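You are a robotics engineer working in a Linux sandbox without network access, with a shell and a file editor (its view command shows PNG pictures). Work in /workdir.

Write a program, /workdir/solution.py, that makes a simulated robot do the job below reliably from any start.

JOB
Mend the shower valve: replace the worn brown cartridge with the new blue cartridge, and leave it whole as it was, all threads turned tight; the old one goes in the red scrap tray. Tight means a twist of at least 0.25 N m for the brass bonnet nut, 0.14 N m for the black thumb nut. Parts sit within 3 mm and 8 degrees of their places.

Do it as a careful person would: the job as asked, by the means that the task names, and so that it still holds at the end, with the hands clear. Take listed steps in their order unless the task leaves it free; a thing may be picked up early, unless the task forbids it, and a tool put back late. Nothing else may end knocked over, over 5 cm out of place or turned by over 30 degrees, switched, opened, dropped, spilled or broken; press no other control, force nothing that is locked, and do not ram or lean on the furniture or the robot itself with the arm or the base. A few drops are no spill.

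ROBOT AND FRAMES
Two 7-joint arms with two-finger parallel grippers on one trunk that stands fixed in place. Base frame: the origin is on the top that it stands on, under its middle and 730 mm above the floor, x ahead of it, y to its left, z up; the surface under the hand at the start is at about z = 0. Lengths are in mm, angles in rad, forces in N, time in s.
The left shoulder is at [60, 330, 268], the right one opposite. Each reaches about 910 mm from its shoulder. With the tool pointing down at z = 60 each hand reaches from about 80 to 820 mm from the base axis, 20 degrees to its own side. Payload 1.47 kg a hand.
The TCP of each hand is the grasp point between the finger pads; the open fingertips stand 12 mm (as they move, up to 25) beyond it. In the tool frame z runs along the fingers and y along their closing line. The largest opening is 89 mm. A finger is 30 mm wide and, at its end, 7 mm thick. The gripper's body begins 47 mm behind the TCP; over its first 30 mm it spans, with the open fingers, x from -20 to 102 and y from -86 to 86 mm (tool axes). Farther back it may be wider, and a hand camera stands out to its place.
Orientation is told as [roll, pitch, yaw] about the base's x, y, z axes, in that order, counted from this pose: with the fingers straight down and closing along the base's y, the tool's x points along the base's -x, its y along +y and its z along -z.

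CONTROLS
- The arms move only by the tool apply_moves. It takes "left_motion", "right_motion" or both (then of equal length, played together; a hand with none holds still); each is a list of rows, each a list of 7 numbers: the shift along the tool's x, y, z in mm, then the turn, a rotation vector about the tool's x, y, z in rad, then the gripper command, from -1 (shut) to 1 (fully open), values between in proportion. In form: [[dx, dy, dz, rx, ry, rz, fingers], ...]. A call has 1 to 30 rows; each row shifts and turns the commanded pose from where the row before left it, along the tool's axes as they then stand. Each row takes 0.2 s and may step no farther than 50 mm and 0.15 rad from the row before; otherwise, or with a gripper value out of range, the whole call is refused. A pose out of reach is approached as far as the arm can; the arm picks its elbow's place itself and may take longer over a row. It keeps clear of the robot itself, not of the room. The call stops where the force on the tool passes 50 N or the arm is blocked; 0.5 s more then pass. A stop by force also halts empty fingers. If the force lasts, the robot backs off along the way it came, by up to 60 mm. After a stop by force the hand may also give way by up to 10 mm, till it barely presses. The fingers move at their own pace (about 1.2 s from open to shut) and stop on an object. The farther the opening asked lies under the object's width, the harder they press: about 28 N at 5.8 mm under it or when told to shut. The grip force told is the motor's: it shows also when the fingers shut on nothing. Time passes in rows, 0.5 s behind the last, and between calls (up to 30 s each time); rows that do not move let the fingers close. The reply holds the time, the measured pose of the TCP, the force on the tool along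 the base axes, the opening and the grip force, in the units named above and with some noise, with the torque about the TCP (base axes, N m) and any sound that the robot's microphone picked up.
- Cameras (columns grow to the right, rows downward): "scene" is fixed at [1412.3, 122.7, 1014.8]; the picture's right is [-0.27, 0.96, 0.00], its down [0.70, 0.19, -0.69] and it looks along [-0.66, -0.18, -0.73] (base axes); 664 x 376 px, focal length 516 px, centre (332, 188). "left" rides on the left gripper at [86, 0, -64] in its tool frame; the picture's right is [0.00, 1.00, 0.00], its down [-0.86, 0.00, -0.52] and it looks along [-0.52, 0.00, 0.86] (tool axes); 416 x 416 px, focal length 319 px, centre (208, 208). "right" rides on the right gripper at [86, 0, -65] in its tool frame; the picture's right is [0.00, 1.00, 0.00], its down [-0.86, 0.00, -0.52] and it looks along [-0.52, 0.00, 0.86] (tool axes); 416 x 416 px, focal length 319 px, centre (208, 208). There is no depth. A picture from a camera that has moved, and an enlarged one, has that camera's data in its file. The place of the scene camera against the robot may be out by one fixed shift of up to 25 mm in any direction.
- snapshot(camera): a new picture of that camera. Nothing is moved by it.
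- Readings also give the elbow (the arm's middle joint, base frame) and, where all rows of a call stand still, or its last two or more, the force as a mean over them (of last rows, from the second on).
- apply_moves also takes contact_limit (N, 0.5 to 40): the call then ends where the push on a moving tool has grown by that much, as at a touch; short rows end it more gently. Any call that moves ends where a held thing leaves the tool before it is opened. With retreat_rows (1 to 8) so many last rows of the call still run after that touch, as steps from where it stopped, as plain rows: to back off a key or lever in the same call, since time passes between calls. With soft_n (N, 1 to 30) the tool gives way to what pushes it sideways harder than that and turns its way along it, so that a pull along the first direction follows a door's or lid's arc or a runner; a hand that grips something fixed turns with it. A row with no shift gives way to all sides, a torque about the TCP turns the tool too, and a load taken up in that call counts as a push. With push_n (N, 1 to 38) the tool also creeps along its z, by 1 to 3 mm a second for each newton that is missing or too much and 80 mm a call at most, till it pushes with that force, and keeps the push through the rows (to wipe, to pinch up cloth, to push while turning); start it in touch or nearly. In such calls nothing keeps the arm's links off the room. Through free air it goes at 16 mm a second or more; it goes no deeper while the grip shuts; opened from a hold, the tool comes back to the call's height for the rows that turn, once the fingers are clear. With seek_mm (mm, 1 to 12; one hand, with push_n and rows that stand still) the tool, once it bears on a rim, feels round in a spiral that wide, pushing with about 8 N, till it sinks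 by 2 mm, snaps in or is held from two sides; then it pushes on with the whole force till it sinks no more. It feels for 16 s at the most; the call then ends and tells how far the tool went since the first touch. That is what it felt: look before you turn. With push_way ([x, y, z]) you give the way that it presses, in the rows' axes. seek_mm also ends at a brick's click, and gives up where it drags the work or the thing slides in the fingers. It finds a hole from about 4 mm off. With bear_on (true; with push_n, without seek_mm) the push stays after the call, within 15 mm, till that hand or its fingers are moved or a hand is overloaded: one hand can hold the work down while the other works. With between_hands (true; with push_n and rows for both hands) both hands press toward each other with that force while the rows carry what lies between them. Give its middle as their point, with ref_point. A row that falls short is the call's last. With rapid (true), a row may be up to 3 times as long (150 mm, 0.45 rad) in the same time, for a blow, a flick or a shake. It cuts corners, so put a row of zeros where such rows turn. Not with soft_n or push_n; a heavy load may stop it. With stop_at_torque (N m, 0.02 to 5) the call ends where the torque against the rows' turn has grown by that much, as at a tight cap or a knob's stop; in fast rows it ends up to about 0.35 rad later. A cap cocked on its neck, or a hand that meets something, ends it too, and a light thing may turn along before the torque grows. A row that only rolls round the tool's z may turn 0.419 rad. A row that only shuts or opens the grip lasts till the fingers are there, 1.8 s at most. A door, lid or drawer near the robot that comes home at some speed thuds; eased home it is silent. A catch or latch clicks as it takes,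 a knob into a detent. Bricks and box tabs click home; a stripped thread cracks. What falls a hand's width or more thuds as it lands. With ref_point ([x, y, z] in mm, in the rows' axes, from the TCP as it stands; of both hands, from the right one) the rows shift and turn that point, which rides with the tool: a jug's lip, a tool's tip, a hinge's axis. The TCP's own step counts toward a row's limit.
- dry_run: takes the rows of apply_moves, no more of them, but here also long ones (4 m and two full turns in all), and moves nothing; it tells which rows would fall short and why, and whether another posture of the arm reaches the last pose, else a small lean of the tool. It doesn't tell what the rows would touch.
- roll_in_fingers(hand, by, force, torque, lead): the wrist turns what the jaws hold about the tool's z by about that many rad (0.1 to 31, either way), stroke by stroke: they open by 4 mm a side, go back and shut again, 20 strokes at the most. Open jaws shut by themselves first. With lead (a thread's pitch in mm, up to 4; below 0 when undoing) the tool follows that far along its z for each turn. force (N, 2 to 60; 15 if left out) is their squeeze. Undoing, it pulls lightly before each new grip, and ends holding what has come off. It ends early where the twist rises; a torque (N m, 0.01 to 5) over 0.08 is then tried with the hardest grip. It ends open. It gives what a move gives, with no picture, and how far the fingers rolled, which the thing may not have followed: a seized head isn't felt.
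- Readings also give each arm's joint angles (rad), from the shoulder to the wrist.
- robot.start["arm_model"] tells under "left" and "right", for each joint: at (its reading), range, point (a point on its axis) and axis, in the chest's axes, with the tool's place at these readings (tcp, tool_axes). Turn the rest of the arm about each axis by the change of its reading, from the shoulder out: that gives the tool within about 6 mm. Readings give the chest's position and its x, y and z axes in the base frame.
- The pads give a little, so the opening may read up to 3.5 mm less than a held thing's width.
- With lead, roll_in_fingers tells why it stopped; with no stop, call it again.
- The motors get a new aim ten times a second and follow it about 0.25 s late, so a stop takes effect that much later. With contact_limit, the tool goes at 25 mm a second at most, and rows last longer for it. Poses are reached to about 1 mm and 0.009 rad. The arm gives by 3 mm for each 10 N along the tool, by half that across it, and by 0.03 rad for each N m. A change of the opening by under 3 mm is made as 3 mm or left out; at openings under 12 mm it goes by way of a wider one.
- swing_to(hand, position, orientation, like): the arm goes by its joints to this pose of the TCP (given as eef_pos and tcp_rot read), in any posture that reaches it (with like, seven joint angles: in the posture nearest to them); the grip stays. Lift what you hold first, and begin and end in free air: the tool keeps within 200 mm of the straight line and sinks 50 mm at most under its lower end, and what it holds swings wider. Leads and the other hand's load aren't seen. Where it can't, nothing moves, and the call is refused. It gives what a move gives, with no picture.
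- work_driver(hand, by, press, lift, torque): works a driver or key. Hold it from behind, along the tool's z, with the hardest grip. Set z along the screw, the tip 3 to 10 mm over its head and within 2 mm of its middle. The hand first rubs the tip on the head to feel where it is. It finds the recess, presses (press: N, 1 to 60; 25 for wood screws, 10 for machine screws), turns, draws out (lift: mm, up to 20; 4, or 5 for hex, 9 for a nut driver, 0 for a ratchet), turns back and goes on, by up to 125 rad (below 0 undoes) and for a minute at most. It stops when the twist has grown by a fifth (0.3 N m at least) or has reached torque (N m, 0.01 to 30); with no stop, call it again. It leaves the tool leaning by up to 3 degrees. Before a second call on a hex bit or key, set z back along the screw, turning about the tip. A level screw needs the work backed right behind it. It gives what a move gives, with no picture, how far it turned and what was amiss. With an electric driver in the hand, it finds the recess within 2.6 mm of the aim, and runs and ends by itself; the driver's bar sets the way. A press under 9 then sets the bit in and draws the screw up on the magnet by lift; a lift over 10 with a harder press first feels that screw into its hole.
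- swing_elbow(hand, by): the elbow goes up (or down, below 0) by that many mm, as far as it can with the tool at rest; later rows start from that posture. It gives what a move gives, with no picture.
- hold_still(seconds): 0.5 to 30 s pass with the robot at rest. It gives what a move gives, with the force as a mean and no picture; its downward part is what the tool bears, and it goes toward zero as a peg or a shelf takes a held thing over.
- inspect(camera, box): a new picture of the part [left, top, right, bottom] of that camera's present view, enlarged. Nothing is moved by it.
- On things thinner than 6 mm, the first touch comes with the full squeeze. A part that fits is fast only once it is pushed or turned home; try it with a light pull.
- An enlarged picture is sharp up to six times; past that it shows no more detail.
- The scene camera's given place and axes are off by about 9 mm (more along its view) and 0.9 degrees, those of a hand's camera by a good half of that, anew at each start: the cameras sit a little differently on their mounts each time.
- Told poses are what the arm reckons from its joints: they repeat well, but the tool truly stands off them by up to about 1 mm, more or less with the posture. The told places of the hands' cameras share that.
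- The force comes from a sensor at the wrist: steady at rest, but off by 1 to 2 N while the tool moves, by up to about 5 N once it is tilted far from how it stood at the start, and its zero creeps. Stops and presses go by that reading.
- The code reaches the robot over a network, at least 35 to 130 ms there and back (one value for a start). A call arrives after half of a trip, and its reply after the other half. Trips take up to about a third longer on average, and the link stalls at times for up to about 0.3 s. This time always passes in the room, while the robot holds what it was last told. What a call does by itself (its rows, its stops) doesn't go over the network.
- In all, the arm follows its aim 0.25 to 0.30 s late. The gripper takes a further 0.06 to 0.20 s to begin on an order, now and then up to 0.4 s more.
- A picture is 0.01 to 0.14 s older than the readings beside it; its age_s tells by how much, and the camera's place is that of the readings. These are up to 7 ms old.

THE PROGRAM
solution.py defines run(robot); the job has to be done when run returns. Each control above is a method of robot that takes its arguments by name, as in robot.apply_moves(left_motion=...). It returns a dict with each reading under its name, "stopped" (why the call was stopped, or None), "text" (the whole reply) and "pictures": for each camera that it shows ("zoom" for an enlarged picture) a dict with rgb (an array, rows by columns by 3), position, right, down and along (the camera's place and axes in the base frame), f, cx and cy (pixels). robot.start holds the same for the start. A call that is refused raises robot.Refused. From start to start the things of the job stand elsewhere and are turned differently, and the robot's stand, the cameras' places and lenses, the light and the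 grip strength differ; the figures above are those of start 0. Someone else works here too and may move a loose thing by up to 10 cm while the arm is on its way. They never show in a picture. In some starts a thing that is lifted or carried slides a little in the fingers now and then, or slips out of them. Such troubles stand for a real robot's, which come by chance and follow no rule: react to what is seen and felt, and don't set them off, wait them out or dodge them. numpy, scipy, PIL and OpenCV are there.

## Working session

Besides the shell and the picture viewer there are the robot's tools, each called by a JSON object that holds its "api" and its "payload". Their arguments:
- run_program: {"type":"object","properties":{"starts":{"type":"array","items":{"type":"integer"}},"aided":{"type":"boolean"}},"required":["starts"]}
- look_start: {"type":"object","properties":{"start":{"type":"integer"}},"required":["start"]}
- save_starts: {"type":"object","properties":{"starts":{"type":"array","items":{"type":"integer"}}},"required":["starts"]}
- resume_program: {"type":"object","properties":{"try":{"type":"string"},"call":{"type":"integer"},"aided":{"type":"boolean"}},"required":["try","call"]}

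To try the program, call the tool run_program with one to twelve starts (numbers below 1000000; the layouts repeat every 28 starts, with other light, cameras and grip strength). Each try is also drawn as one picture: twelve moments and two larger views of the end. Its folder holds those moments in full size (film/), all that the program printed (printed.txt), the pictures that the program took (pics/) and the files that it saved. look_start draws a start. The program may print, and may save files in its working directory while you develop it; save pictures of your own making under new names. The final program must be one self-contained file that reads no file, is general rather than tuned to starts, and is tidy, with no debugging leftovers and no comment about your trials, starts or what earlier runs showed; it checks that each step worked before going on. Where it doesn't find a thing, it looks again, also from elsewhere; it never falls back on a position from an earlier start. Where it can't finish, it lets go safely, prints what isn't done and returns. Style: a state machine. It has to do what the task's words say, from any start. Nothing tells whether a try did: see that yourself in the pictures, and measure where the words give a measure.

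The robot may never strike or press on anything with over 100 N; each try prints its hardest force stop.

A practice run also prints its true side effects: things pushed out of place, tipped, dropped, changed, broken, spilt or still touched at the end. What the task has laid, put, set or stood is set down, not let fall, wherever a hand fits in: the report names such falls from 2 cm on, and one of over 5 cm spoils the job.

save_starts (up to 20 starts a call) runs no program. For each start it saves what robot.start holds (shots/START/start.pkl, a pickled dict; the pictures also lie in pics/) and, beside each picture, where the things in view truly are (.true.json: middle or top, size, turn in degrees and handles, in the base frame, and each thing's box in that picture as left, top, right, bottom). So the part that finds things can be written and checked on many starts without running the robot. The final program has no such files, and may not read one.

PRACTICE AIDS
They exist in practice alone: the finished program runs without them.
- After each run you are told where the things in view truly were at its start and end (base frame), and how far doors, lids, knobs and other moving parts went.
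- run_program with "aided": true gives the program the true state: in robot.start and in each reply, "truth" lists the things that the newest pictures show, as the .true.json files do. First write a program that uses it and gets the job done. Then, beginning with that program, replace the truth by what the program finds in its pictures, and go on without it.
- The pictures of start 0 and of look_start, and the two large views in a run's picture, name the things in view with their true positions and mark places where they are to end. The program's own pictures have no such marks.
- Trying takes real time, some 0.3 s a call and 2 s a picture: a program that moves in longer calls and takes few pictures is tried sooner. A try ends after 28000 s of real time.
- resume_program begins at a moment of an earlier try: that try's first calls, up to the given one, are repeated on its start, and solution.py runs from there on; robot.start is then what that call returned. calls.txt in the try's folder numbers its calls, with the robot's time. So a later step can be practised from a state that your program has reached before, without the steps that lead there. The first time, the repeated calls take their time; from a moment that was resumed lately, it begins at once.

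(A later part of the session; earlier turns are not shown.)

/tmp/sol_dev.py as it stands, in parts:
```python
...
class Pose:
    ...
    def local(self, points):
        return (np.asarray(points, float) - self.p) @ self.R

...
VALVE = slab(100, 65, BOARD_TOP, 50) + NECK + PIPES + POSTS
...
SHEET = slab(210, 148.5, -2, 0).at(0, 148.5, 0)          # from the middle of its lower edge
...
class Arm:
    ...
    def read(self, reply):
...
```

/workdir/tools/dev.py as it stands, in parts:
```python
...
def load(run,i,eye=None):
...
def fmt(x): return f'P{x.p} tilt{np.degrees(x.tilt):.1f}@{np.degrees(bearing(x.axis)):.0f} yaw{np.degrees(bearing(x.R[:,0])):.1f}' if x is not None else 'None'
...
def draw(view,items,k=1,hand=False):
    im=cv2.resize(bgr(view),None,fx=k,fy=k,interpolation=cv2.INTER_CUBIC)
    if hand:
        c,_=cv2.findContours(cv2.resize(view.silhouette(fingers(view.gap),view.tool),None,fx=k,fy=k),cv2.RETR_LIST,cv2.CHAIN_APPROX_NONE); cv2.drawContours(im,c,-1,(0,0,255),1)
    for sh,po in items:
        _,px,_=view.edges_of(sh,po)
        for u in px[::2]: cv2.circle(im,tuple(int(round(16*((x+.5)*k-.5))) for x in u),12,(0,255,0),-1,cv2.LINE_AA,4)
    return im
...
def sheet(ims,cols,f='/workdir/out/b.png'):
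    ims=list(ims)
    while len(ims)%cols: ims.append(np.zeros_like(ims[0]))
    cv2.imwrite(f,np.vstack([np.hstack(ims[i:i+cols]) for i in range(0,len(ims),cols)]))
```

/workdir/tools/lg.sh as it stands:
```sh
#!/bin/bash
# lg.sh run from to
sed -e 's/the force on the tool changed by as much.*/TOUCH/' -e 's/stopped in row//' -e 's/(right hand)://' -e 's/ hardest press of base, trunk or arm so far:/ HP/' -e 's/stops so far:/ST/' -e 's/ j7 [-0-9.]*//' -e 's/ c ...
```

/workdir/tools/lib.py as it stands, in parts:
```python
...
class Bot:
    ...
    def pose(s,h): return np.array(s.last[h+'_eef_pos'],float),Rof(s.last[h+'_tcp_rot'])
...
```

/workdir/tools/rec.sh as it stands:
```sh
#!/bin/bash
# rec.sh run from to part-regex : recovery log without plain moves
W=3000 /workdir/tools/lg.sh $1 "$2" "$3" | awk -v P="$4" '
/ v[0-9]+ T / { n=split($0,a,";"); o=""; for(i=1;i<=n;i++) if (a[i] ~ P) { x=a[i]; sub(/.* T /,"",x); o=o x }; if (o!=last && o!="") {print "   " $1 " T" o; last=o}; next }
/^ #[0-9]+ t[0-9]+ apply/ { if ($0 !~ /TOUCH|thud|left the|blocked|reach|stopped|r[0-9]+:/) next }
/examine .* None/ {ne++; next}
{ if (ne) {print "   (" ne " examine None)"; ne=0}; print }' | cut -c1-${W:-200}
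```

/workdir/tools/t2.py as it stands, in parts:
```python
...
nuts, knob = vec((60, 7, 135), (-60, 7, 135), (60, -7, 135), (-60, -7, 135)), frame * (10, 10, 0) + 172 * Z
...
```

```bash
cd /workdir; cat src/70_hand.py
```

```text
# ---------------------------------------------------------------- handling parts

class Hold:
    """A way to take a part: the tool's pose, the width it shuts on and how far it opens for it."""

    def __init__(self, tool, width, opening, cost):
        self.tool, self.width, self.opening, self.cost = tool, width, opening, cost


class Fitter(Scout):
    """The working arm as it takes, carries, turns and presses parts."""

    PUSH, STROKE = 37.0, 4.0

    def __init__(self, robot, bench):
        super().__init__(robot, bench)
        self.failed = []                # tool poses that have led to setbacks

    def setbacks_at(self, tool):
        return sum(norm(tool.p - other.p) < 25 and norm(rotvec(tool.R.T @ other.R)) < 0.2 for other in self.failed)

    def dislike(self, tool):
        """The cost of a tool pose for its lean, for its camera's side and for past setbacks."""
        lean, side = attitude(tool)
        return norm(lean) + 0.3 * abs(wrap(side - self.front)) + self.setbacks_at(tool)

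    def forearm_room(self, tool):
        return self.bench.among_things(self.arm.forearm(tool), enough=90.0).min() - self.arm.FOREARM_RADIUS

    # ---- choosing holds and places

    def rate(self, part, tool, width):
        """The hold with the tool at this pose, or None if the hand cannot be there."""
        arm, bench = self.arm, self.bench
        shut = part.pose.local(tool(hand_points(width + 3)[0]))
        if (not (arm.reaches(tool) and arm.reaches(tool.shifted(60 * Z))) or bench.headroom(tool, width) < 1
                or part.shape.distance(shut).min() < 0.5 or PALM.distance(tool.local(part.pose(part.skin))).min() < 5
                or self.forearm_room(tool) < 5):
            return None
        for opening in (width + 15, width + 7):
            room = bench.room(tool, opening, but=[part])
            if room > 1.5:
                cost = self.dislike(tool) + 4 / min(room, 15) + (opening < width + 10)
                return Hold(tool, width, opening, cost)
        return None

    def holds_along(self, part):
        """Holds with the tool along the part's axis, as it has to be held on the valve."""
        if part.pose.tilt > (40 if part.round else 60) * DEGREE:
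            return []
        turn = swing(Z, part.pose.axis)
        sides = self.front + around(12) if part.round else bearing(part.pose.R[:, 1]) + around(12)
        holds = [self.rate(part, Pose(part.pose((0, 0, part.grip)), turn @ hand_axes(side)), part.width)
                 for side in sides]
        return sorted(filter(None, holds), key=lambda hold: hold.cost)

    def pinches(self, part):
        """Tool poses that pinch the part by a waist or by its end faces, with widths and costs."""
        axis = part.pose.axis
        sides = self.front + around(12) if abs(axis[2]) > 0.6 else bearing(axis) + around(4)
        for side, lean in product(sides, np.arange(-60, 61, 10) * DEGREE + 5 * DEGREE):
            R = hand_axes(side, lean)
            along = R[:, 1] @ axis
            if abs(along) < 0.8:
                R, waists = swing(R[:, 1], R[:, 1] - along * axis) @ R, part.waists
            else:
                R, waists = swing(R[:, 1], along * axis) @ R, [(part.height / 2, round(part.height))]
            for (height, width), aside, depth in product(waists, (0, -6, 6, -11, 11), (13, 8, 4)):
                tool = Pose(part.pose((0, 0, height)) - R @ (aside, 0, finger_reach(width) - depth), R)
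                if 10 <= width < 70 and self.arm.reaches(tool) and self.bench.headroom(tool, width) > 1:
                    yield tool, width, self.dislike(tool) + abs(aside) / 25 + 3 / depth

    def backed_off(self, part, tool, opening):
        """The tool drawn back along its axis till the fingers are clear of the part."""
        tips = fingers(round(opening)).corners * (1, 0, 1)
        for distance in range(10, 130, 5):
            back = tool.shifted(-distance * tool.axis)
            if back.local(part.pose(part.skin))[:, 2].min() > tips[:, 2].max() + 8 or distance >= 70:
                return back

    def can_approach(self, part, hold):
        hover = self.backed_off(part, hold.tool, hold.opening)
        way_in = line(hover.shifted(60 * Z), hover, 20) + line(hover, hold.tool, 10)
        return (all(self.bench.room(pose, hold.opening, but=[part]) > 1 for pose in way_in)
                and self.arm.could_follow(self.route(hover) + [hold.tool]))

    def first_hold(self, part, holds):
        return next((hold for hold in holds[:8] if self.can_approach(part, hold)), None)

    def free_spots(self, part):
        """Bare spots on the board that leave room round the part, the handiest first."""
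        bench = self.bench
        points = bench.board.pose(bench.GRID[::4, ::4].reshape(-1, 3))
        size = np.ptp(part.shape.corners[:, :2], axis=0).min() / 2
        room = bench.among_things(points + 10 * Z, [part], size + 60) - size
        away = np.linalg.norm(points - flat(self.arm.shoulder), axis=1)
        good = (bench.bare_round(points) > size + 8) & (room > 12) & (290 < away) & (away < 690)
        forward = np.maximum(-bench.board.pose.local(points)[:, 1], 0)      # toward the table's edge
        cost = (np.linalg.norm(points - flat(bench.valve.place), axis=1) + 3 * np.maximum(45 - room, 0)
                + (0.8 * forward + 2 * np.maximum(50 + size - bench.from_board_edge(points), 0)) * part.round)
        for loose in set(bench.known([part])) & {bench.tray, bench.new}:
            cost += np.maximum(220 - np.linalg.norm(points - flat(loose.place), axis=1), 0)
        return points[good][np.argsort(cost[good])]

    def stances(self, part, grip, width):
        """Ways to rest a part so held on its foot, else on its side, else on its head, the best first.

        Each is a cost, that tilt at rest, and the tool's pose with the part over the origin.
        """
        level, stances = hand_axes(0), []
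        axis = level @ grip.axis
        hinge, tilt = unit(np.cross(axis, Z)), angle_between(axis, Z)
        points, spare = map(np.concatenate, zip(hand_points(width), hand_points(width + 15)))
        for rest, slack in ((0, part.steady), (np.pi / 2, 8 * DEGREE), (np.pi, part.steady)):
            for share in (0, 0.5, 1) if abs(tilt - rest) > slack else (0,):
                tool = Pose((0, 0, 0), rot(hinge * (tilt - rest - np.sign(tilt - rest) * share * slack)) @ level)
                held = tool * grip
                bottom = held(part.shape.corners)[:, 2].min()
                fall = max(0.0, bottom + 1 - (tool(points)[:, 2] - spare).min())
                if tool.axis[2] < -0.45 and fall < 15 * part.steady:
                    cost = 3 * rest + 0.5 * share + 0.2 * fall + norm(attitude(tool)[0])
                    stances.append((cost, rest, tool.shifted(Z * (fall - bottom) - flat(held(part.shape.middle)))))
        return sorted(stances, key=lambda stance: stance[0])

    def can_take_again(self, part, pose, rest):
        """Whether the hand could take the part up from this pose, to fit it or to turn it farther."""
        if rest == 0:
            tools = [Pose(pose.p + Z * part.grip, hand_axes(self.arm.azimuth(pose.p)))]
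        else:
            turns = [hand_axes(bearing(way * pose.axis), lean * DEGREE) for way, lean in ((1, -35), (-1, 55))]
            tools = [Pose(pose((0, 0, part.waists[0][0])) - 20 * R[:, 2], R) for R in turns]
        return any(self.arm.reaches(tool) and self.arm.reaches(tool.shifted(100 * Z))
                   and (rest == 0 or self.has_room(part, tool, part.width, 15)) for tool in tools)

    def has_room(self, part, tool, width, margin, grip=None):
        load = None if grip is None else (part, grip)
        return (all(self.bench.room(tool.shifted(rise * Z), width + 15, load, [part]) > margin for rise in (0, 40, 80))
                and self.forearm_room(tool) > 5)

    def place_for(self, part, grip, width):
        """The tool pose that sets the part down on the board, upright if that can be, or None."""
        arm, spots = self.arm, self.free_spots(part)[:200]
        for _, rest, stance in self.stances(part, grip, width)[:4]:
            turned = [Pose((0, 0, 0), rot(Z * side)) * stance for side in self.front + around(12)]
            options = [(self.dislike(tool) + 0.02 * rank, tool.shifted(spot))
                       for tool in turned for rank, spot in enumerate(spots)]
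            tools = [tool for _, tool in sorted(options, key=lambda option: option[0])]
            fitting = (tool for margin, tool in product((20, 8), tools)
                       if self.bench.bare_round((tool * grip)(part.shape.corners)).min() > margin / 2
                       and arm.reaches(tool) and arm.reaches(tool.shifted(80 * Z))
                       and all(norm(tool.p - other.p) > 40 for other in self.failed)
                       and self.has_room(part, tool, width, margin, grip)
                       and self.can_take_again(part, tool * grip, rest))
            for tool in islice(fitting, 6):
                if tool.axis[2] < -0.95 or arm.could_follow(self.route(tool.shifted(60 * Z)) + [tool]):
                    return tool
        return None

    def plan_turn(self, part):
        """A hold on the part and a place for it that leave it nearer to upright, or None."""
        plans = []
        for tool, width, cost in self.pinches(part):
            stances = self.stances(part, tool.inverse() * part.pose, width)
            plans += [(cost + stance[0], tool, width) for stance in stances[:1]]
        tried = []
        for _, tool, width in sorted(plans, key=lambda plan: plan[0]):
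            if len(tried) < 12 and all(norm(rotvec(tool.R.T @ other.R)) > 0.1 for other in tried):
                hold = self.rate(part, tool, width)
                if hold is not None:
                    tried.append(tool)
                    place = self.can_approach(part, hold) and self.place_for(part, tool.inverse() * part.pose, width)
                    if place:
                        return hold, place
        return None

    def ways_into_tray(self):
        """Tool poses that stand the held cartridge aslant in the tray, each with its cost."""
        (part, grip), tray = self.load, self.bench.tray.pose
        for yaw, slope in product(around(36), (26, 32, 38, 42, 45, 48, 52, 60, 75)):
            R = hand_axes(bearing(tray.R[:, 0]) + yaw, (90 - slope) * DEGREE)
            turned = Pose((0, 0, 0), swing(R @ grip.axis, -R[:, 2]) @ R)
            offset = -flat(turned(grip.p)) - Z * (turned * grip)(part.shape.corners)[:, 2].min()
            for foot in (vec(x, y, TRAY_FLOOR) for x in range(-42, 43, 7) for y in range(-24, 25, 8)):
                over_rim = (np.abs(foot - part.height * heading(yaw))[:2] - (55, 40)).max()
                tool = turned.shifted(tray(foot) + offset)
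                if over_rim < 10 and self.arm.reaches(tool, 3):
                    yield slope + 1.5 * max(over_rim + 8, 0) + abs(foot[1]) / 4 + 25 * self.setbacks_at(tool), tool

    def place_in_tray(self):
        """The tool pose that lays the held cartridge in the tray, as flat as the arm can."""
        bench = self.bench
        tools = [tool for _, tool in sorted(self.ways_into_tray(), key=lambda way: way[0])]
        for margin in (20, 10, 3):
            clear = (tool for tool in tools
                     if self.forearm_room(tool) > margin and self.arm.reaches(tool.shifted(40 * Z), 3)
                     and bench.headroom(tool, 25) > 12 and bench.room(tool.shifted(8 * Z), 25, self.load) > 4
                     and all(bench.room(tool.shifted(rise * Z), 25, self.load, [bench.tray]) > margin
                             for rise in (0, 50)))
            for tool in islice(clear, 6):
                if self.arm.could_follow(self.route(tool.shifted(35 * Z)) + [tool]):
                    return tool
        raise Setback("the hand cannot get at the tray")

    # ---- taking and letting go

    def grasp(self, part, hold):
        arm = self.arm
        self.failed.append(hold.tool)
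        arm.set_fingers(hold.opening)
        self.travel(self.backed_off(part, hold.tool, hold.opening))
        if not arm.feel(hold.tool) and norm(arm.pose.p - hold.tool.p) > 3:
            raise Setback("the fingers touched something on the way in")
        self.shut_on(hold.width)
        self.failed.pop()
        arm.held_width = hold.width
        self.take_up(part)

    def shut_on(self, width):
        arm = self.arm
        arm.set_fingers(0)
        gap = arm.gap
        if not width - 4 < gap < width + 3:
            arm.set_fingers(max(width, gap) + 8)
            raise Setback(f"the fingers shut to {gap:.0f} mm, not on it")
        arm.relax()

    def take_up(self, part):
        grip = self.arm.pose.inverse() * part.pose
        self.load = part, grip.shifted(-Y * grip(part.shape.middle)[1])

    def lift(self):
        """Draws the held part straight up till it is free, against friction if need be."""
        arm, (part, grip) = self.arm, self.load
        foot = (arm.pose * grip).p
        on_guide = norm(flat(foot - self.bench.seat_of(part).p)) < 8
        top = arm.pose.p[2] + max(12.0, part.mouth + 4 - foot[2] if on_guide else 0.0)
        part.seated, part.pose = False, None
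        while arm.pose.p[2] < top - 1.5 and not arm.feel(arm.aim.raised_to(top), 5):
            for step in count():
                arm.lean_on(-2.5)
                if step > 1 and arm.force[2] > -2.5:
                    break
                if arm.force[2] < -44 or arm.pose.p[2] > top + 4:
                    self.lower_again()
                    raise Setback("it does not come free")

    def lower_again(self):
        while self.arm.force[2] < -3:
            self.arm.lean_on(2.5)
        part = self.load[0]
        self.let_go()
        part.seated = True

    def let_go(self):
        arm, (part, grip) = self.arm, self.load
        arm.relax()
        part.pose, self.load = arm.pose * grip, None
        arm.set_fingers(arm.gap + 15)
        self.draw_back(part)

    def draw_back(self, part):
        self.arm.aim = self.arm.pose
        self.arm.play(line(self.arm.aim, self.backed_off(part, self.arm.aim, self.arm.gap), 12))

    def touch_down(self, tool, clearance=25.0):
        """Lowers the held part till it touches what is under it."""
        self.failed.append(tool)
        self.travel(tool.shifted(clearance * Z))
        if self.arm.feel(tool.shifted(-16 * Z), 3):
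            raise Setback("there is nothing under it where it was to stand")
        if self.arm.pose.p[2] > tool.p[2] + 11 or "blocked" in self.arm.text:
            raise Setback("it touched something before it was down")
        self.failed.pop()

    def set_down(self, tool):
        self.touch_down(tool)
        self.let_go()

    def measure_grip(self):
        """Sees how the part lies in the fingers. Tells whether it could be made out."""
        (part, grip), tool = self.load, self.arm.pose
        shape, pose = part.shape, tool * grip
        view = self.view(pose(shape.middle), shape.radius + 12, past_load=False)
        in_jaws = np.array([[*tool.R[:, 0], 0, 0, 0], [*tool.axis, 0, 0, 0], [0, 0, 0, *tool.R[:, 1]],
                            [0, 0, 0, *tool.axis]])
        slides = sorted(product((0, -4, 4), (0, 4, 8, 12, 16, -4), (0, -0.15, 0.15)), key=lambda s: norm(s * vec(1, 1, 25)))
        starts = (pose.nudged(vec(*slide, 0) @ in_jaws, grip.local((0, 0, 15))) for slide in slides)
        pose, agreed = best_fit(shape, starts, [view], in_jaws, 3, 0.62)
        pose, agreed = best_fit(shape, [pose], [view], WAYS, 1)
        if agreed > 0.45:
            self.load = part, tool.inverse() * pose
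        return agreed > 0.45

    def check_grip(self):
        if not self.measure_grip():
            raise Setback("it is not to be made out in the fingers")

    # ---- work on the valve

    def poise_over(self, part, seat, rise):
        """Puts the open fingers squarely round a part that is so far up its thread."""
        arm = self.arm
        arm.set_fingers(part.width + 8)
        arm.fly(line(arm.aim, Pose(seat.p + Z * (rise + part.grip), hand_axes(attitude(arm.aim)[1]))))

    def stroke_and_pull(self, part):
        """One undoing stroke and a light pull in the same grip. Tells whether the part has come off."""
        arm = self.arm
        arm.fly(line(arm.aim, arm.aim, roll=arm.last_joint - self.STROKE / 2))
        self.shut_on(part.width)
        arm.play(line(arm.aim, arm.aim.shifted(Z * part.thread.advance(self.STROKE)), roll=self.STROKE),
                 stop_at_torque=0.4)
        arm.relax()
        for _ in range(3):
            arm.lean_on(-1.5)
            if arm.force[2] < -5:
                arm.relax()
                return False
        return True

    def unscrew(self, part):
        """Rolls the part nearly to the end of its thread, and takes it off by single strokes."""
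        arm, thread, seat, rolled = self.arm, part.thread, self.bench.seat_of(part), 0.0
        self.load = None
        for _ in range(8):
            left = thread.angle - rolled
            if left > self.STROKE:
                rolled += arm.roll_in_fingers(by=-min(left - 2, 31), force=45, lead=-thread.pitch)
                off = "come off" in arm.text
            else:
                off = self.stroke_and_pull(part)
            if off:
                arm.opening, arm.held_width = 0, part.width
                self.load = part, Pose((0, 0, part.grip), rot(X * np.pi))
                return
            self.poise_over(part, seat, min(thread.advance(rolled), thread.travel) - 1)
        raise Setback("it does not come off its thread")

    def aim_at_guide(self, part):
        """The seat of the held part, as a close picture of its guide shows it."""
        valve = self.bench.valve.pose
        if not part.round:
            return valve * Pose(part.seat)
        top = valve(part.seat * (1, 1, 0) + Z * part.mouth)
        shape = part.guide + CARTRIDGE.at(0, 0, CARTRIDGE_SEAT) if part is self.bench.bonnet else part.guide
        pose, agreed = best_fit(shape, [valve], [self.view(top, part.guide.radius + 5)], SLIDE, 1.5)
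        return (pose if agreed > 0.35 else valve) * Pose(part.seat)

    def tool_at(self, seat):
        """The tool pose that puts the held part upright with its foot at the seat."""
        part, grip = self.load
        R = hand_axes(self.front)
        R = swing(R @ grip.axis, Z) @ R
        turn = 0.0 if part.round else wrap(2 * (bearing(seat.R[:, 0]) - bearing(R @ grip.R[:, 0]))) / 2
        tools = [Pose(seat.p - turned @ grip.p, turned) for turned in (rot(Z * turn) @ R, rot(Z * (turn + np.pi)) @ R)]
        return next(filter(self.arm.reaches, tools), tools[0])

    def slip_over(self, seat):
        """Lowers the held part onto its guide till it meets its seat, thread or seal."""
        arm, (part, grip) = self.arm, self.load
        tool = self.tool_at(seat)
        stem = CARTRIDGE_SEAT + 95 if part in (self.bench.plate, self.bench.bonnet) else 0
        self.travel(tool.shifted(Z * (max(part.mouth, stem) + 7 - seat.p[2])))
        for shift in [0 * X] + [r * heading(a) for r, n in ((0, 1), (1.0, 4), (1.9, 6)) for a in around(n) + r]:
            arm.fly(line(arm.aim, tool.shifted(shift + Z * (arm.aim.p[2] - tool.p[2]))))
            arm.feel(tool.shifted(shift - 2 * Z), 3)
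            self.press(part.mouth - 4, 7 if part.thread else 20)
            if (arm.pose * grip).p[2] < part.mouth - 2:
                return
            arm.relax()
            arm.play([arm.aim.shifted(5 * Z)])
        raise Setback("it does not find its way on")

    def press(self, height, force):
        """Pushes the held part down till its foot is at that height or the push is that hard."""
        arm, grip = self.arm, self.load[1]
        for _ in range(70):
            if arm.force[2] > force or (arm.pose * grip).p[2] < height:
                break
            arm.lean_on(2.5)

    def press_on_top(self, part):
        """Pushes a seated part home with the tips of the shut fingers."""
        arm, top = self.arm, self.bench.seat_of(part)((0, 0, part.height + finger_reach(0)))
        self.travel(Pose(top + 22 * Z, hand_axes(self.front)))
        arm.set_fingers(0)
        if arm.feel(arm.aim.shifted(-27 * Z), 3):
            raise Setback("it is not where it was put")
        for _ in range(40):
            if arm.force[2] > self.PUSH:
                break
            arm.lean_on(2.5)
        arm.relax()
        arm.fly([arm.aim.shifted(25 * Z)])

    def screw_on(self, seat):
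        """Turns the part that has just been put on its thread till a second try finds it tight."""
        arm, (part, grip) = self.arm, self.load
        thread, rolled, tight = part.thread, 0.0, False
        arm.relax()
        part.pose, self.load = arm.pose * grip, None
        for _ in range(9):
            self.poise_over(part, seat, max(thread.travel - thread.advance(rolled), 0))
            more = arm.roll_in_fingers(by=31, force=20, lead=thread.pitch, torque=thread.twist)
            was_tight, tight, rolled = tight, "rose to the torque" in arm.text, rolled + more
            if tight and was_tight and more < 1:
                return self.draw_back(part)
        raise Setback("it does not get tight")
```

```bash
cd /workdir; cat src/80_job.py
```

```text
# ---------------------------------------------------------------- the job

class Job:
    """The state machine. Each state is a method that does its work and gives the next state."""

    MOST_SETBACKS, MOST_TURNS = 9, 12   # for any one step

    def __init__(self, robot):
        self.robot = robot
        self.bench = bench = Bench()
        self.fitter = Fitter(robot, bench)
        self.steps = ([(part, self.park) for part in (bench.knob, *bench.nuts, bench.plate, bench.bonnet)]
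                      + [(bench.old, self.scrap)]
                      + [(part, self.fit_on) for part in (bench.new, bench.bonnet, bench.plate, *bench.nuts, bench.knob)])
        self.setbacks = self.turns = 0
        self.lost_at = None

    @property
    def part(self):
        return self.steps[0][0]

    def run(self):
        state = self.clear_left_arm
        while state is not None:
            try:
                state = state()
            except (Setback, self.robot.Refused) as setback:
                state = self.note(setback, state)

    def note(self, setback, state):
        print(f"{state.__name__}, {self.part.name if self.steps else 'valve'}: {setback}")
        fitter = self.fitter
        if isinstance(setback, Dropped):
            part = fitter.load[0]
            part.pose, part.seated, fitter.load = None, False, None
            self.lost_at = fitter.arm.pose.p
        if state == self.give_up:
            return self.finish
        if state == self.finish:
            return None
        self.setbacks += 1
        return self.give_up if self.setbacks > self.MOST_SETBACKS else self.back_off

    # ---- states

    def clear_left_arm(self):
        arm = Arm(self.robot, "left")
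        raised = arm.pose.raised_to(420)
        aside = Pose(flat(arm.shoulder) + (240, 190, 420), raised.R)
        arm.play(line(arm.aim, raised, 25) + [raised] + line(raised, aside))
        self.fitter.arm.fly(line(self.fitter.arm.aim, self.fitter.drawn_in(self.fitter.arm.aim.raised_to(380))))
        return self.choose

    def choose(self):
        if self.bench.bare is None:
            return self.survey
        if not self.steps:
            return self.finish
        if self.fitter.load:
            return self.steps[0][1]
        return self.take_off if self.part.seated else self.pick_up

    def survey(self):
        self.fitter.survey(self.setbacks)
        self.setbacks = 0
        return self.choose

    def take_off(self):
        fitter, part = self.fitter, self.part
        fitter.locate_valve()
        hold = fitter.first_hold(part, fitter.holds_along(part))
        if hold is None:
            raise Setback("the hand cannot get at it")
        fitter.grasp(part, hold)
        if part.thread:
            fitter.unscrew(part)
        fitter.lift()
        return self.choose

    def pick_up(self):
        fitter, part = self.fitter, self.part
        if part is self.bench.old and part.pose is None and fitter.tray_is_filled():
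            return self.next_step
        fitter.locate(part, self.lost_at)
        hold = fitter.first_hold(part, fitter.holds_along(part))
        if hold is None:
            return self.turn_upright
        fitter.grasp(part, hold)
        fitter.lift()
        return self.choose

    def turn_upright(self):
        """Stands a fallen or ill-placed part on the board, by way of its side if need be."""
        fitter, part = self.fitter, self.part
        self.turns += 1
        if self.turns > self.MOST_TURNS:
            raise Setback("it does not stay upright")
        plan = fitter.plan_turn(part)
        if plan is None:
            raise Setback("the hand cannot get at it")
        hold, place = plan
        fitter.grasp(part, hold)
        fitter.lift()
        fitter.set_down(place)
        return self.pick_up

    def put_aside(self):
        fitter = self.fitter
        if self.setbacks:
            fitter.measure_grip()
        (part, grip), width = fitter.load, round(fitter.arm.gap)
        place = fitter.place_for(part, grip, width)
        if place is None:
            raise Setback("there is no room to set it down")
        fitter.set_down(place)
        part.pose = place * grip
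        return self.choose

    def park(self):
        self.put_aside()
        return self.next_step

    def scrap(self):
        fitter = self.fitter
        fitter.locate_tray()
        fitter.check_grip()
        fitter.touch_down(fitter.place_in_tray(), 35)
        if not fitter.tray_is_under_hand():
            raise Setback("the tray is no longer there")
        fitter.let_go()
        return self.check_tray

    def check_tray(self):
        self.part.pose, self.lost_at = None, self.bench.tray.place
        if not self.fitter.tray_is_filled():
            raise Setback("it is not in the tray")
        return self.next_step

    def fit_on(self):
        fitter, part = self.fitter, self.part
        fitter.go_to_see(self.bench.valve.pose((0, 0, 115)), 225, size=70)
        fitter.check_grip()
        fitter.locate_valve()
        seat = fitter.aim_at_guide(part)
        fitter.slip_over(seat)
        part.seated = True
        if part.thread:
            fitter.screw_on(seat)
        elif part is self.bench.knob:
            fitter.press(seat.p[2] + 2, 24)
            fitter.let_go()
            fitter.press_on_top(part)
        else:
            fitter.press(seat.p[2] - 8, fitter.PUSH)
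            fitter.let_go()
        return self.check_seat

    def check_seat(self):
        part = self.part
        self.bench.put_valve(self.bench.valve.pose)
        view = self.fitter.locate_valve()
        seat = self.bench.seat_of(part)
        shape = STEM if part is self.bench.new else part.shape
        pose, agreed = best_fit(shape, [seat.shifted(rise * Z) for rise in (0, 4, 8, 14)], [view], RISE, 3, 0.6)
        if agreed < 0.3 or abs(pose.p[2] - seat.p[2]) > 2.6:
            raise Setback("it does not sit in its place")
        return self.next_step

    def next_step(self):
        self.steps.pop(0)
        self.setbacks = self.turns = 0
        self.fitter.failed.clear()
        return self.choose

    def back_off(self):
        fitter, arm = self.fitter, self.fitter.arm
        arm.relax()
        if fitter.load:
            fitter.lift()
            return self.put_aside if self.setbacks % 2 == 0 else self.choose
        arm.set_fingers(min(arm.gap + 8, WIDE_OPEN))
        arm.feel(arm.aim.shifted(-40 * arm.aim.axis), 6)
        return self.choose

    def give_up(self):
        if self.fitter.load:
            self.fitter.lift()
            self.put_aside()
        return self.finish

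    def finish(self):
        for part, state in self.steps:
            print(f"Not done: {state.__name__.replace('_', ' ')}, {part.name}")
        arm = self.fitter.arm
        if not self.fitter.load:
            arm.play(line(arm.aim, self.fitter.drawn_in(arm.aim.raised_to(330)), 25))
        return None


def run(robot):
    Job(robot).run()
```

```bash
cd /workdir; for s in 0 6 4 1 7 13 11 2 16 12 3 22; do echo "--- $s"; grep -E "GYM|^(survey|take_off|pick_up|turn_upright|put_aside|park|scrap|check_tray|fit_on|check_seat|back_off|give_up),|Traceback|^END" runs/027_start$s/printed.txt | cut -c1-130 | uniq -c | sed 's/^ *1 //' ; done
```

```text
--- 0
GYM drop knob kind c at [527. -91. 161.] lean 0.00 t65
park, knob: gym
      9 turn_upright, knob: the hand cannot get at it
END calls 135 t 270.2 wall 475 cpu 93
--- 6
GYM drop knob kind b at [ 479. -238.  101.] lean 0.00 t78
park, knob: gym
GYM recovered t153 setbacks 1 turns 0
GYM drop knob kind c at [ 586. -116.  161.] lean 0.00 t157
park, knob: gym
GYM recovered t273 setbacks 1 turns 1
GYM drop knob kind b at [ 452. -208.   74.] lean 0.00 t275
park, knob: gym
GYM recovered t348 setbacks 1 turns 0
GYM drop knob kind c at [ 592. -100.  161.] lean 0.00 t352
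park, knob: gym
GYM recovered t516 setbacks 1 turns 2
GYM drop knob kind l at [ 386. -289.   81.] lean 0.72 t519
park, knob: gym
GYM recovered t627 setbacks 1 turns 1
GYM drop knob kind e at [ 503. -184.  161.] lean 0.00 t630
park, knob: gym
GYM recovered t765 setbacks 1 turns 1
GYM drop knob kind c at [ 610. -102.  161.] lean 0.00 t769
park, knob: gym
END calls 341 t 824.8 wall 1456 cpu 273
--- 4
GYM drop knob kind c at [369.  45. 161.] lean 0.00 t66
park, knob: gym
      3 pick_up, knob: it is not to be seen
END calls 367 t 967.1 wall 1737 cpu 473
--- 1
GYM drop black thumb nut kind b at [ 373. -314.  164.] lean 0.00 t180
park, black thumb nut: gym
GYM recovered t238 setbacks 1 turns 0
GYM drop black thumb nut kind c at [ 484. -138.  161.] lean 0.00 t242
park, black thumb nut: gym
GYM recovered t318 setbacks 1 turns 1
GYM drop black thumb nut kind b at [ 385. -227.   63.] lean 0.00 t320
park, black thumb nut: gym
GYM recovered t480 setbacks 1 turns 3
GYM drop black thumb nut kind e at [ 469. -150.  161.] lean 0.00 t483
park, black thumb nut: gym
GYM recovered t685 setbacks 1 turns 4
GYM drop black thumb nut kind b at [ 431. -235.  143.] lean 0.00 t687
park, black thumb nut: gym
GYM recovered t750 setbacks 1 turns 0
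GYM drop black thumb nut kind e at [ 415. -131.  161.] lean 0.00 t753
park, black thumb nut: gym
GYM recovered t808 setbacks 1 turns 0
GYM drop black thumb nut kind b at [ 383. -247.   67.] lean 0.00 t816
park, black thumb nut: gym
END calls 396 t 818.6 wall 1421 cpu 134
--- 7
GYM drop black thumb nut kind c at [ 472. -138.  161.] lean 0.00 t180
park, black thumb nut: gym
pick_up, black thumb nut: it slipped out of the fingers
pick_up, black thumb nut: it does not come free
      7 take_off, black thumb nut: the fingers shut to 6 mm, not on it
END calls 265 t 432.9 wall 785 cpu 45
--- 13
GYM drop black thumb nut kind l at [ 424. -261.   86.] lean 1.04 t190
park, black thumb nut: gym
GYM recovered t249 setbacks 1 turns 0
GYM drop black thumb nut kind b at [ 426. -137.  150.] lean 0.00 t251
park, black thumb nut: gym
      9 turn_upright, black thumb nut: the hand cannot get at it
END calls 214 t 445.4 wall 785 cpu 75
--- 11
GYM drop new cartridge kind e at [ 439. -157.  161.] lean 0.00 t62
park, new cartridge: gym
GYM recovered t142 setbacks 1 turns 1
GYM drop new cartridge kind e at [ 492. -162.  161.] lean 0.00 t145
park, new cartridge: gym
      4 pick_up, new cartridge: it is not to be seen
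END calls 448 t 817.7 wall 1240 cpu 119
--- 2
GYM drop cover plate kind b at [ 451. -253.   90.] lean 0.00 t301
park, cover plate: gym
GYM recovered t365 setbacks 1 turns 0
GYM drop cover plate kind e at [ 464. -188.  161.] lean 0.00 t368
park, cover plate: gym
turn_upright, cover plate: the fingers touched something on the way in
GYM recovered t484 setbacks 2 turns 2
GYM drop cover plate kind c at [ 526. -114.  161.] lean 0.00 t489
park, cover plate: gym
GYM recovered t556 setbacks 1 turns 0
GYM drop cover plate kind b at [ 395. -226.  158.] lean 0.00 t559
park, cover plate: gym
GYM recovered t650 setbacks 1 turns 1
GYM drop cover plate kind l at [ 452. -267.   85.] lean 0.94 t659
park, cover plate: gym
GYM recovered t718 setbacks 1 turns 0
GYM drop cover plate kind c at [ 526. -106.  161.] lean 0.00 t723
park, cover plate: gym
GYM recovered t790 setbacks 1 turns 0
END calls 385 t 789.6 wall 1496 cpu 157
--- 16
GYM drop cover plate kind c at [484. -59. 161.] lean 0.00 t325
park, cover plate: gym
turn_upright, cover plate: the fingers touched something on the way in
GYM recovered t439 setbacks 2 turns 2
GYM drop cover plate kind c at [482. -51. 161.] lean 0.00 t445
park, cover plate: gym
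turn_upright, cover plate: the hand cannot get at it
GYM recovered t548 setbacks 2 turns 2
GYM drop cover plate kind e at [ 415. -163.  161.] lean 0.00 t552
park, cover plate: gym
GYM recovered t620 setbacks 1 turns 0
GYM drop cover plate kind c at [489. -64. 161.] lean 0.00 t625
park, cover plate: gym
GYM recovered t692 setbacks 1 turns 0
GYM drop cover plate kind b at [ 332. -171.  105.] lean 0.00 t696
park, cover plate: gym
GYM recovered t759 setbacks 1 turns 0
GYM drop cover plate kind l at [ 386. -288.   79.] lean 0.94 t768
park, cover plate: gym
GYM recovered t827 setbacks 1 turns 0
END calls 396 t 827.1 wall 1527 cpu 157
--- 12
GYM drop brass bonnet nut kind c at [526. -93. 161.] lean 0.00 t406
park, brass bonnet nut: gym
GYM recovered t532 setbacks 1 turns 2
GYM drop brass bonnet nut kind b at [ 425. -224.   85.] lean 0.00 t535
park, brass bonnet nut: gym
GYM recovered t586 setbacks 1 turns 0
GYM drop brass bonnet nut kind c at [ 509. -118.  161.] lean 0.00 t591
park, brass bonnet nut: gym
GYM recovered t674 setbacks 1 turns 1
GYM drop brass bonnet nut kind b at [ 389. -238.  162.] lean 0.00 t679
park, brass bonnet nut: gym
      4 pick_up, brass bonnet nut: the arm did not get where it was sent
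END calls 429 t 832.4 wall 1543 cpu 73
--- 3
GYM drop brass bonnet nut kind l at [316. -84.  73.] lean 0.73 t424
park, brass bonnet nut: gym
GYM recovered t556 setbacks 1 turns 2
GYM drop brass bonnet nut kind e at [399. -43. 161.] lean 0.00 t560
park, brass bonnet nut: gym
GYM recovered t687 setbacks 1 turns 2
GYM drop brass bonnet nut kind c at [475.  60. 161.] lean 0.00 t692
park, brass bonnet nut: gym
GYM recovered t809 setbacks 1 turns 1
GYM drop brass bonnet nut kind c at [453.  30. 161.] lean 0.00 t813
park, brass bonnet nut: gym
END calls 419 t 815.3 wall 1526 cpu 60
--- 22
GYM drop worn cartridge kind b at [ 415. -292.  113.] lean 0.00 t431
scrap, worn cartridge: gym
turn_upright, worn cartridge: it slipped out of the fingers
turn_upright, worn cartridge: the fingers shut to 24 mm, not on it
      7 pick_up, worn cartridge: the arm did not get where it was sent
END calls 382 t 679.1 wall 1322 cpu 48
```

```bash
cd /workdir; W=230 tools/rec.sh 027_start0 "GYM drop" "END" showekno | head -40; echo; W=230 tools/rec.sh 027_start7 "GYM drop" "END" thumbnut | head -50
```

```text
GYM drop knob kind c at [527. -91. 161.] lean 0.00 t65
 #46 t66 apply1 [527.2, -90.6, 189.9] [0.0, -0.002, 2.356] F [-0.2, 0.3, -0.3] gap 58.0 J 1.5 0.5 -1.2 1.9 0.5 1.1 0.9 E 99/253 heard: thud
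park, knob: gym
== back_off [knob] call 47 t68 wall128
== pick_up [knob] call 49 t71 wall133
   v12 T showekno [455, 18, 26] 85
 places [459. 15. 25.] [ 527. -105. 151.] [505. 96. 24.] [417. 11. 22.] [360. -49. 25.] 32 cpu33.1
 examine knob [459.32 14.96 25.29] 22.39 -> P[443.83 7.73 25.28] tilt84.3@40 yaw176.3 cpu3.3
 first_hold knob -> None
== turn_upright [knob] call 64 t124 wall236
 plan_turn knob -> None cpu1.1
turn_upright, knob: the hand cannot get at it
== back_off [knob] call 64 t124 wall237
== pick_up [knob] call 66 t132 wall247
 examine knob [456.44 18.41 26.93] 27.39 -> P[443.63 7.73 24.74] tilt84.5@40 yaw76.1 cpu4.5
 first_hold knob -> None
== turn_upright [knob] call 72 t138 wall261
 plan_turn knob -> None cpu1.0
turn_upright, knob: the hand cannot get at it
== back_off [knob] call 72 t138 wall262
== pick_up [knob] call 74 t147 wall272
 examine knob [456.24 18.41 26.34] 27.39 -> P[443.71 7.62 24.85] tilt84.7@40 yaw62.5 cpu4.6
 first_hold knob -> None
== turn_upright [knob] call 80 t153 wall286
 plan_turn knob -> None cpu1.1
turn_upright, knob: the hand cannot get at it
== back_off [knob] call 80 t153 wall287
== pick_up [knob] call 82 t163 wall298
 examine knob [456.31 18.32 26.38] 27.39 -> P[443.46 7.43 24.78] tilt84.9@40 yaw-60.0 cpu5.3
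 first_hold knob -> None
== turn_upright [knob] call 89 t171 wall318
 plan_turn knob -> None cpu1.1
turn_upright, knob: the hand cannot get at it
== back_off [knob] call 89 t171 wall319
== pick_up [knob] call 91 t181 wall330
 examine knob [456.07 18.12 26.24] 27.39 -> P[443.7 7.37 25.39] tilt84.8@40 yaw167.9 cpu5.3
 first_hold knob -> None
== turn_upright [knob] call 99 t193 wall356
 plan_turn knob -> None cpu1.4
turn_upright, knob: the hand cannot get at it

GYM drop black thumb nut kind c at [ 472. -138. 161.] lean 0.00 t180
park, black thumb nut: gym
== back_off [black thumb nut] call 104 t182 wall418
== pick_up [black thumb nut] call 106 t186 wall422
   v13 T thumbnut [394, -217, 24] 89 thumbnut [566, -64, 128] 0
 places [563. -63. 133.] [ 395. -215. 29.] [ 524. -104. 142.] [397. 4. 14.] [585. -43. 87.] 26 cpu11.9
 examine black thumb nut [562.96 -63.41 133.08] 17.16 -> P[565.63 -62.19 121.55] tilt0.0@-75 yaw41.0 cpu3.3
 first_hold black thumb nut -> Hold([565.63 -62.19 152.55] lean[ 0. -0. 0.] side-45 w25 o40 c0.56)
 #131 t240 apply3c [565.5, -62.3, 152.8] [0.002, 0.0, 2.358] F [0.4, 0.4, 0.2] gap 25.0 J 1.5 1.0 -1.4 1.6 1.0 1.4 0.7 E 182/142 r2: TOUCH
 lean 152.8:-4 152.8:-10 152.9:-16 154.4:-19 157.5:-18 163.1:-19
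 #138 t245 apply1 [564.9, -63.4, 169.7] [-0.004, 0.0, 2.358] F [-0.1, -0.1, 0.5] gap 0.0 J 1.5 1.0 -1.5 1.6 1.0 1.4 0.7 E 180/150 r1: the held thing left the tool
pick_up, black thumb nut: it slipped out of the fingers
== back_off [black thumb nut] call 138 t245 wall534
== pick_up [black thumb nut] call 140 t249 wall539
   v20 T thumbnut [394, -217, 24] 90 thumbnut [567, -60, 128] 0
 places [566. -60. 132.] [ 525. -101. 142.] [ 400. -214. 32.] [398. 5. 13.] [605. 103. 24.] 23 cpu9.1
 examine black thumb nut [565.81 -60.44 131.9 ] 17.16 -> P[567.24 -58.96 121.55] tilt0.0@138 yaw43.1 cpu3.3
 first_hold black thumb nut -> Hold([567.24 -58.96 152.55] lean[ 0. -0. 0.] side-105 w25 o40 c0.88)
 #165 t303 apply3c [567.5, -58.6, 152.0] [-0.002, 0.002, 1.309] F [-0.5, 0.0, 0.5] gap 24.2 J 1.5 1.2 -1.5 1.6 1.2 1.5 1.7 E 192/116 r2: TOUCH
 lean 152.1:-5 152.1:-10 152.1:-14 153.6:-18 155.7:-18 160.8:-20 167.5:-18 169.6:-19 169.1:-17 168.2:-14 166.7:-12 165.3:-11 163.5:-10 161.7:-10 159.2:-9 156.8:-9 156.6:-6 156.5:-0
pick_up, black thumb nut: it does not come free
== back_off [black thumb nut] call 187 t323 wall654
== take_off [black thumb nut] call 189 t327 wall657
   v27 T thumbnut [397, -218, 24] 90 thumbnut [572, -54, 128] 0
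 fit (v27) (P[ 522.19 -105.29 0. ] yaw46.8 0.30)
 fit (v28) (P[529.97 -96.58 0. ] yaw46.7 0.64)
 fit (v29) (P[530.31 -96.39 0. ] yaw46.8 0.70)
 first_hold black thumb nut -> Hold([ 489.21 -140.11 152. ] lean[0. 0. 0.] side-45 w25 o40 c0.60)
take_off, black thumb nut: the fingers shut to 6 mm, not on it
== back_off [black thumb nut] call 202 t344 wall680
== take_off [black thumb nut] call 204 t348 wall683
 fit (v30) (P[530.31 -96.71 0. ] yaw46.8 0.60)
 first_hold black thumb nut -> Hold([ 489.23 -140.44 152. ] lean[0. 0. 0.] side-15 w25 o40 c0.76)
take_off, black thumb nut: the fingers shut to 6 mm, not on it
== back_off [black thumb nut] call 213 t357 wall695
== take_off [black thumb nut] call 215 t361 wall699
 fit (v31) (P[530.27 -96.44 0. ] yaw46.8 0.59)
 first_hold black thumb nut -> Hold([ 489.18 -140.16 152. ] lean[0. 0. 0.] side-75 w25 o40 c0.76)
take_off, black thumb nut: the fingers shut to 6 mm, not on it
== back_off [black thumb nut] call 223 t370 wall709
== take_off [black thumb nut] call 225 t374 wall712
 fit (v32) (P[529.99 -96.53 0. ] yaw46.7 0.61)
 first_hold black thumb nut -> Hold([ 488.86 -140.2 152. ] lean[0. 0. 0.] side15 w25 o40 c0.92)
take_off, black thumb nut: the fingers shut to 6 mm, not on it
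== back_off [black thumb nut] call 233 t384 wall725
== take_off [black thumb nut] call 235 t387 wall730
 fit (v33) (P[530.08 -96.32 0. ] yaw46.8 0.61)
 first_hold black thumb nut -> Hold([ 489. -140.05 152. ] lean[0. 0. 0.] side-105 w25 o40 c0.92)
take_off, black thumb nut: the fingers shut to 6 mm, not on it
== back_off [black thumb nut] call 244 t399 wall745
```

```bash
cd /workdir; cat tools/dev.py; ls runs/027_start0 | head -80 | tr '\n' ' '
```

```text
import glob,pickle,sys,time
_src=''.join(open(f).read() for f in sorted(glob.glob('/workdir/src/*.py')))
open('/tmp/sol_dev.py','w').write(_src)
exec(compile(_src,'/tmp/sol_dev.py','exec'))
np.set_printoptions(precision=2,suppress=True,linewidth=200)
class _E: pass
def load(run,i,eye=None):
    d=glob.glob(f'/workdir/runs/{run}')[0]
    q=pickle.load(open(f'{d}/v{i:03d}.pkl','rb')); q['rgb']=cv2.imread(f'{d}/v{i:03d}.png')[:,:,::-1]
    if eye is None:
        eye=Eye.__new__(Eye); eye.mount=Pose(*q['mount']); eye.wood=q['wood']; eye.f=319; eye.centre=vec(208,208)
    b=Bench()
    for t,p in zip([b.board,b.valve,b.leaflet,b.tray,*b.parts],q['poses']): t.pose=p and Pose(*p)
    for p,s in zip(b.parts,q['seated']): p.seated=s
    tool=Pose(*q['tool']); ld=q['load'] and (b.parts[q['load'][0]],Pose(*q['load'][1]))
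    v=View(q,eye,tool,q['gap'],(ld[0].shape,tool*ld[1]) if ld and q['past'] else None)
    v.bench=b; v.truth=q['truth']; v.held=ld; v.front=q['front']; v.idx=i
    return v
class _Arm(Arm):
    def __init__(s,v): s.shoulder=vec(60,-330,268); s.aim=s.pose=v.tool; s.gap=s.opening=v.gap; s.last_joint=0
    def could_follow(s,p): return True
def fitter(v):
    f=Fitter.__new__(Fitter); f.arm=_Arm(v); f.bench=v.bench; f.eye=v.eye; f.front=v.front; f.load=v.held; f.failed=[]; f.spots=[]; return f
def fmt(x): return f'P{x.p} tilt{np.degrees(x.tilt):.1f}@{np.degrees(bearing(x.axis)):.0f} yaw{np.degrees(bearing(x.R[:,0])):.1f}' if x is not None else 'None'
def bgr(view): return np.ascontiguousarray(view.rgb[:,:,::-1]).clip(0,255).astype(np.uint8)
def draw(view,items,k=1,hand=False):
    im=cv2.resize(bgr(view),None,fx=k,fy=k,interpolation=cv2.INTER_CUBIC)
    if hand:
        c,_=cv2.findContours(cv2.resize(view.silhouette(fingers(view.gap),view.tool),None,fx=k,fy=k),cv2.RETR_LIST,cv2.CHAIN_APPROX_NONE); cv2.drawContours(im,c,-1,(0,0,255),1)
    for sh,po in items:
        _,px,_=view.edges_of(sh,po)
        for u in px[::2]: cv2.circle(im,tuple(int(round(16*((x+.5)*k-.5))) for x in u),12,(0,255,0),-1,cv2.LINE_AA,4)
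    return im
def crop(view,items,P,half,size=400):
    c=view.pixel(P); r=half*view.scale(P); k=size/(2*r)
    M=np.array([[k,0,size/2-k*c[0]],[0,k,size/2-k*c[1]]])
    im=cv2.warpAffine(bgr(view),M,(size,size),flags=cv2.INTER_CUBIC)
    for sh,po in items:
        _,px,_=view.edges_of(sh,po)
        for u in px[::max(1,int(2.5/k))]: cv2.circle(im,tuple(int(round(16*x)) for x in M@[*u,1]),14,(0,255,0),-1,cv2.LINE_AA,4)
    return im
def sheet(ims,cols,f='/workdir/out/b.png'):
    ims=list(ims)
    while len(ims)%cols: ims.append(np.zeros_like(ims[0]))
    cv2.imwrite(f,np.vstack([np.hstack(ims[i:i+cols]) for i in range(0,len(ims),cols)]))
calls.txt film film.png pics printed.txt solution.py v000.pkl v000.png v001.pkl v001.png v002.pkl v002.png v003.pkl v003.png v004.pkl v004.png v005.pkl v005.png v006.pkl v006.png v007.pkl v007.png v008.pkl v008.png v009.pkl v009.png v010.pkl v010.png v011.pkl v011.png v012.pkl v012.png v013.pkl v013.png v014.pkl v014.png v015.pkl v015.png v016.pkl v016.png v017.pkl v017.png v018.pkl v018.png v019.pkl v019.png v020.pkl v020.png v021.pkl v021.png v022.pkl v022.png v023.pkl v023.png v024.pkl v024.png v025.pkl v025.png v026.pkl v026.png v027.pkl v027.png v028.pkl v028.png v029.pkl v029.png v030.pkl v030.png v031.pkl v031.png v032.pkl v032.png v033.pkl v033.png v034.pkl v034.png v035.pkl v035.png v036.pkl v036.png 
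```

```bash
cd /workdir/tools; cat > /tmp/a.py <<'E'
exec(open('/workdir/tools/dev.py').read())
ims=[]
for run,idx in (('027_start0',(12,13,16,17)),):
    for i in idx:
        v=load(run,i); b=v.bench
        ims.append(cv2.resize(draw(v,[(SHEET,b.leaflet.pose),(VALVE,b.valve.pose)]),(416,416)))
v=load('027_start0',19); b=v.bench; print(fmt(b.knob.pose), fmt(b.leaflet.pose), fmt(b.valve.pose)); print(b.valve.pose.local(b.knob.place), b.valve.pose.local(b.leaflet.pose.p))
sheet(ims,4)
E
python3 /tmp/a.py; W=200 ./rec.sh 027_start13 "GYM drop.*kind b" "END" thumbnut | head -16
```

```text
P[443.83   7.73  25.28] tilt84.3@40 yaw176.3 P[421.6    0.66   4.93] tilt59.9@-44 yaw45.7 P[ 524.31 -106.45    0.  ] tilt0.0@0 yaw44.9
[ 40.03 136.36  26.93] [  2.82 148.38   4.93]
GYM drop black thumb nut kind b at [ 426. -137. 150.] lean 0.00 t251
 #131 t253 apply1 [426.3, -137.5, 181.3] [-0.005, 0.002, 2.353] F [0.2, -0.1, -0.1] gap 38.4 J 1.5 -0.2 -1.0 2.3 -0.2 1.0 1.5 E -57/292 heard: thud
park, black thumb nut: gym
== back_off [black thumb nut] call 132 t254 wall529
== pick_up [black thumb nut] call 134 t258 wall532
   v20 T thumbnut [447, -120, 19] 180 thumbnut [566, 7, 128] 0
 places [ 446. -122. 23.] [ 450. -114. 58.] [405. 78. 13.] [597. 25. 83.] [556. 1. 140.] 21 cpu11.7
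 examine black thumb nut [ 445.73 -122.26 22.56] 17.16 -> P[ 447.35 -120.18 25.87] tilt180.0@69 yaw39.9 cpu3.3
 first_hold black thumb nut -> None
== turn_upright [black thumb nut] call 148 t297 wall580
 plan_turn black thumb nut -> None cpu1.4
turn_upright, black thumb nut: the hand cannot get at it
== back_off [black thumb nut] call 148 t297 wall582
== pick_up [black thumb nut] call 150 t306 wall589
 examine black thumb nut [ 447.35 -120.18 18.87] 22.16 -> P[ 447.48 -120.37 25.9 ] tilt180.0@-174 yaw82.1 cpu3.0
 first_hold black thumb nut -> None
```

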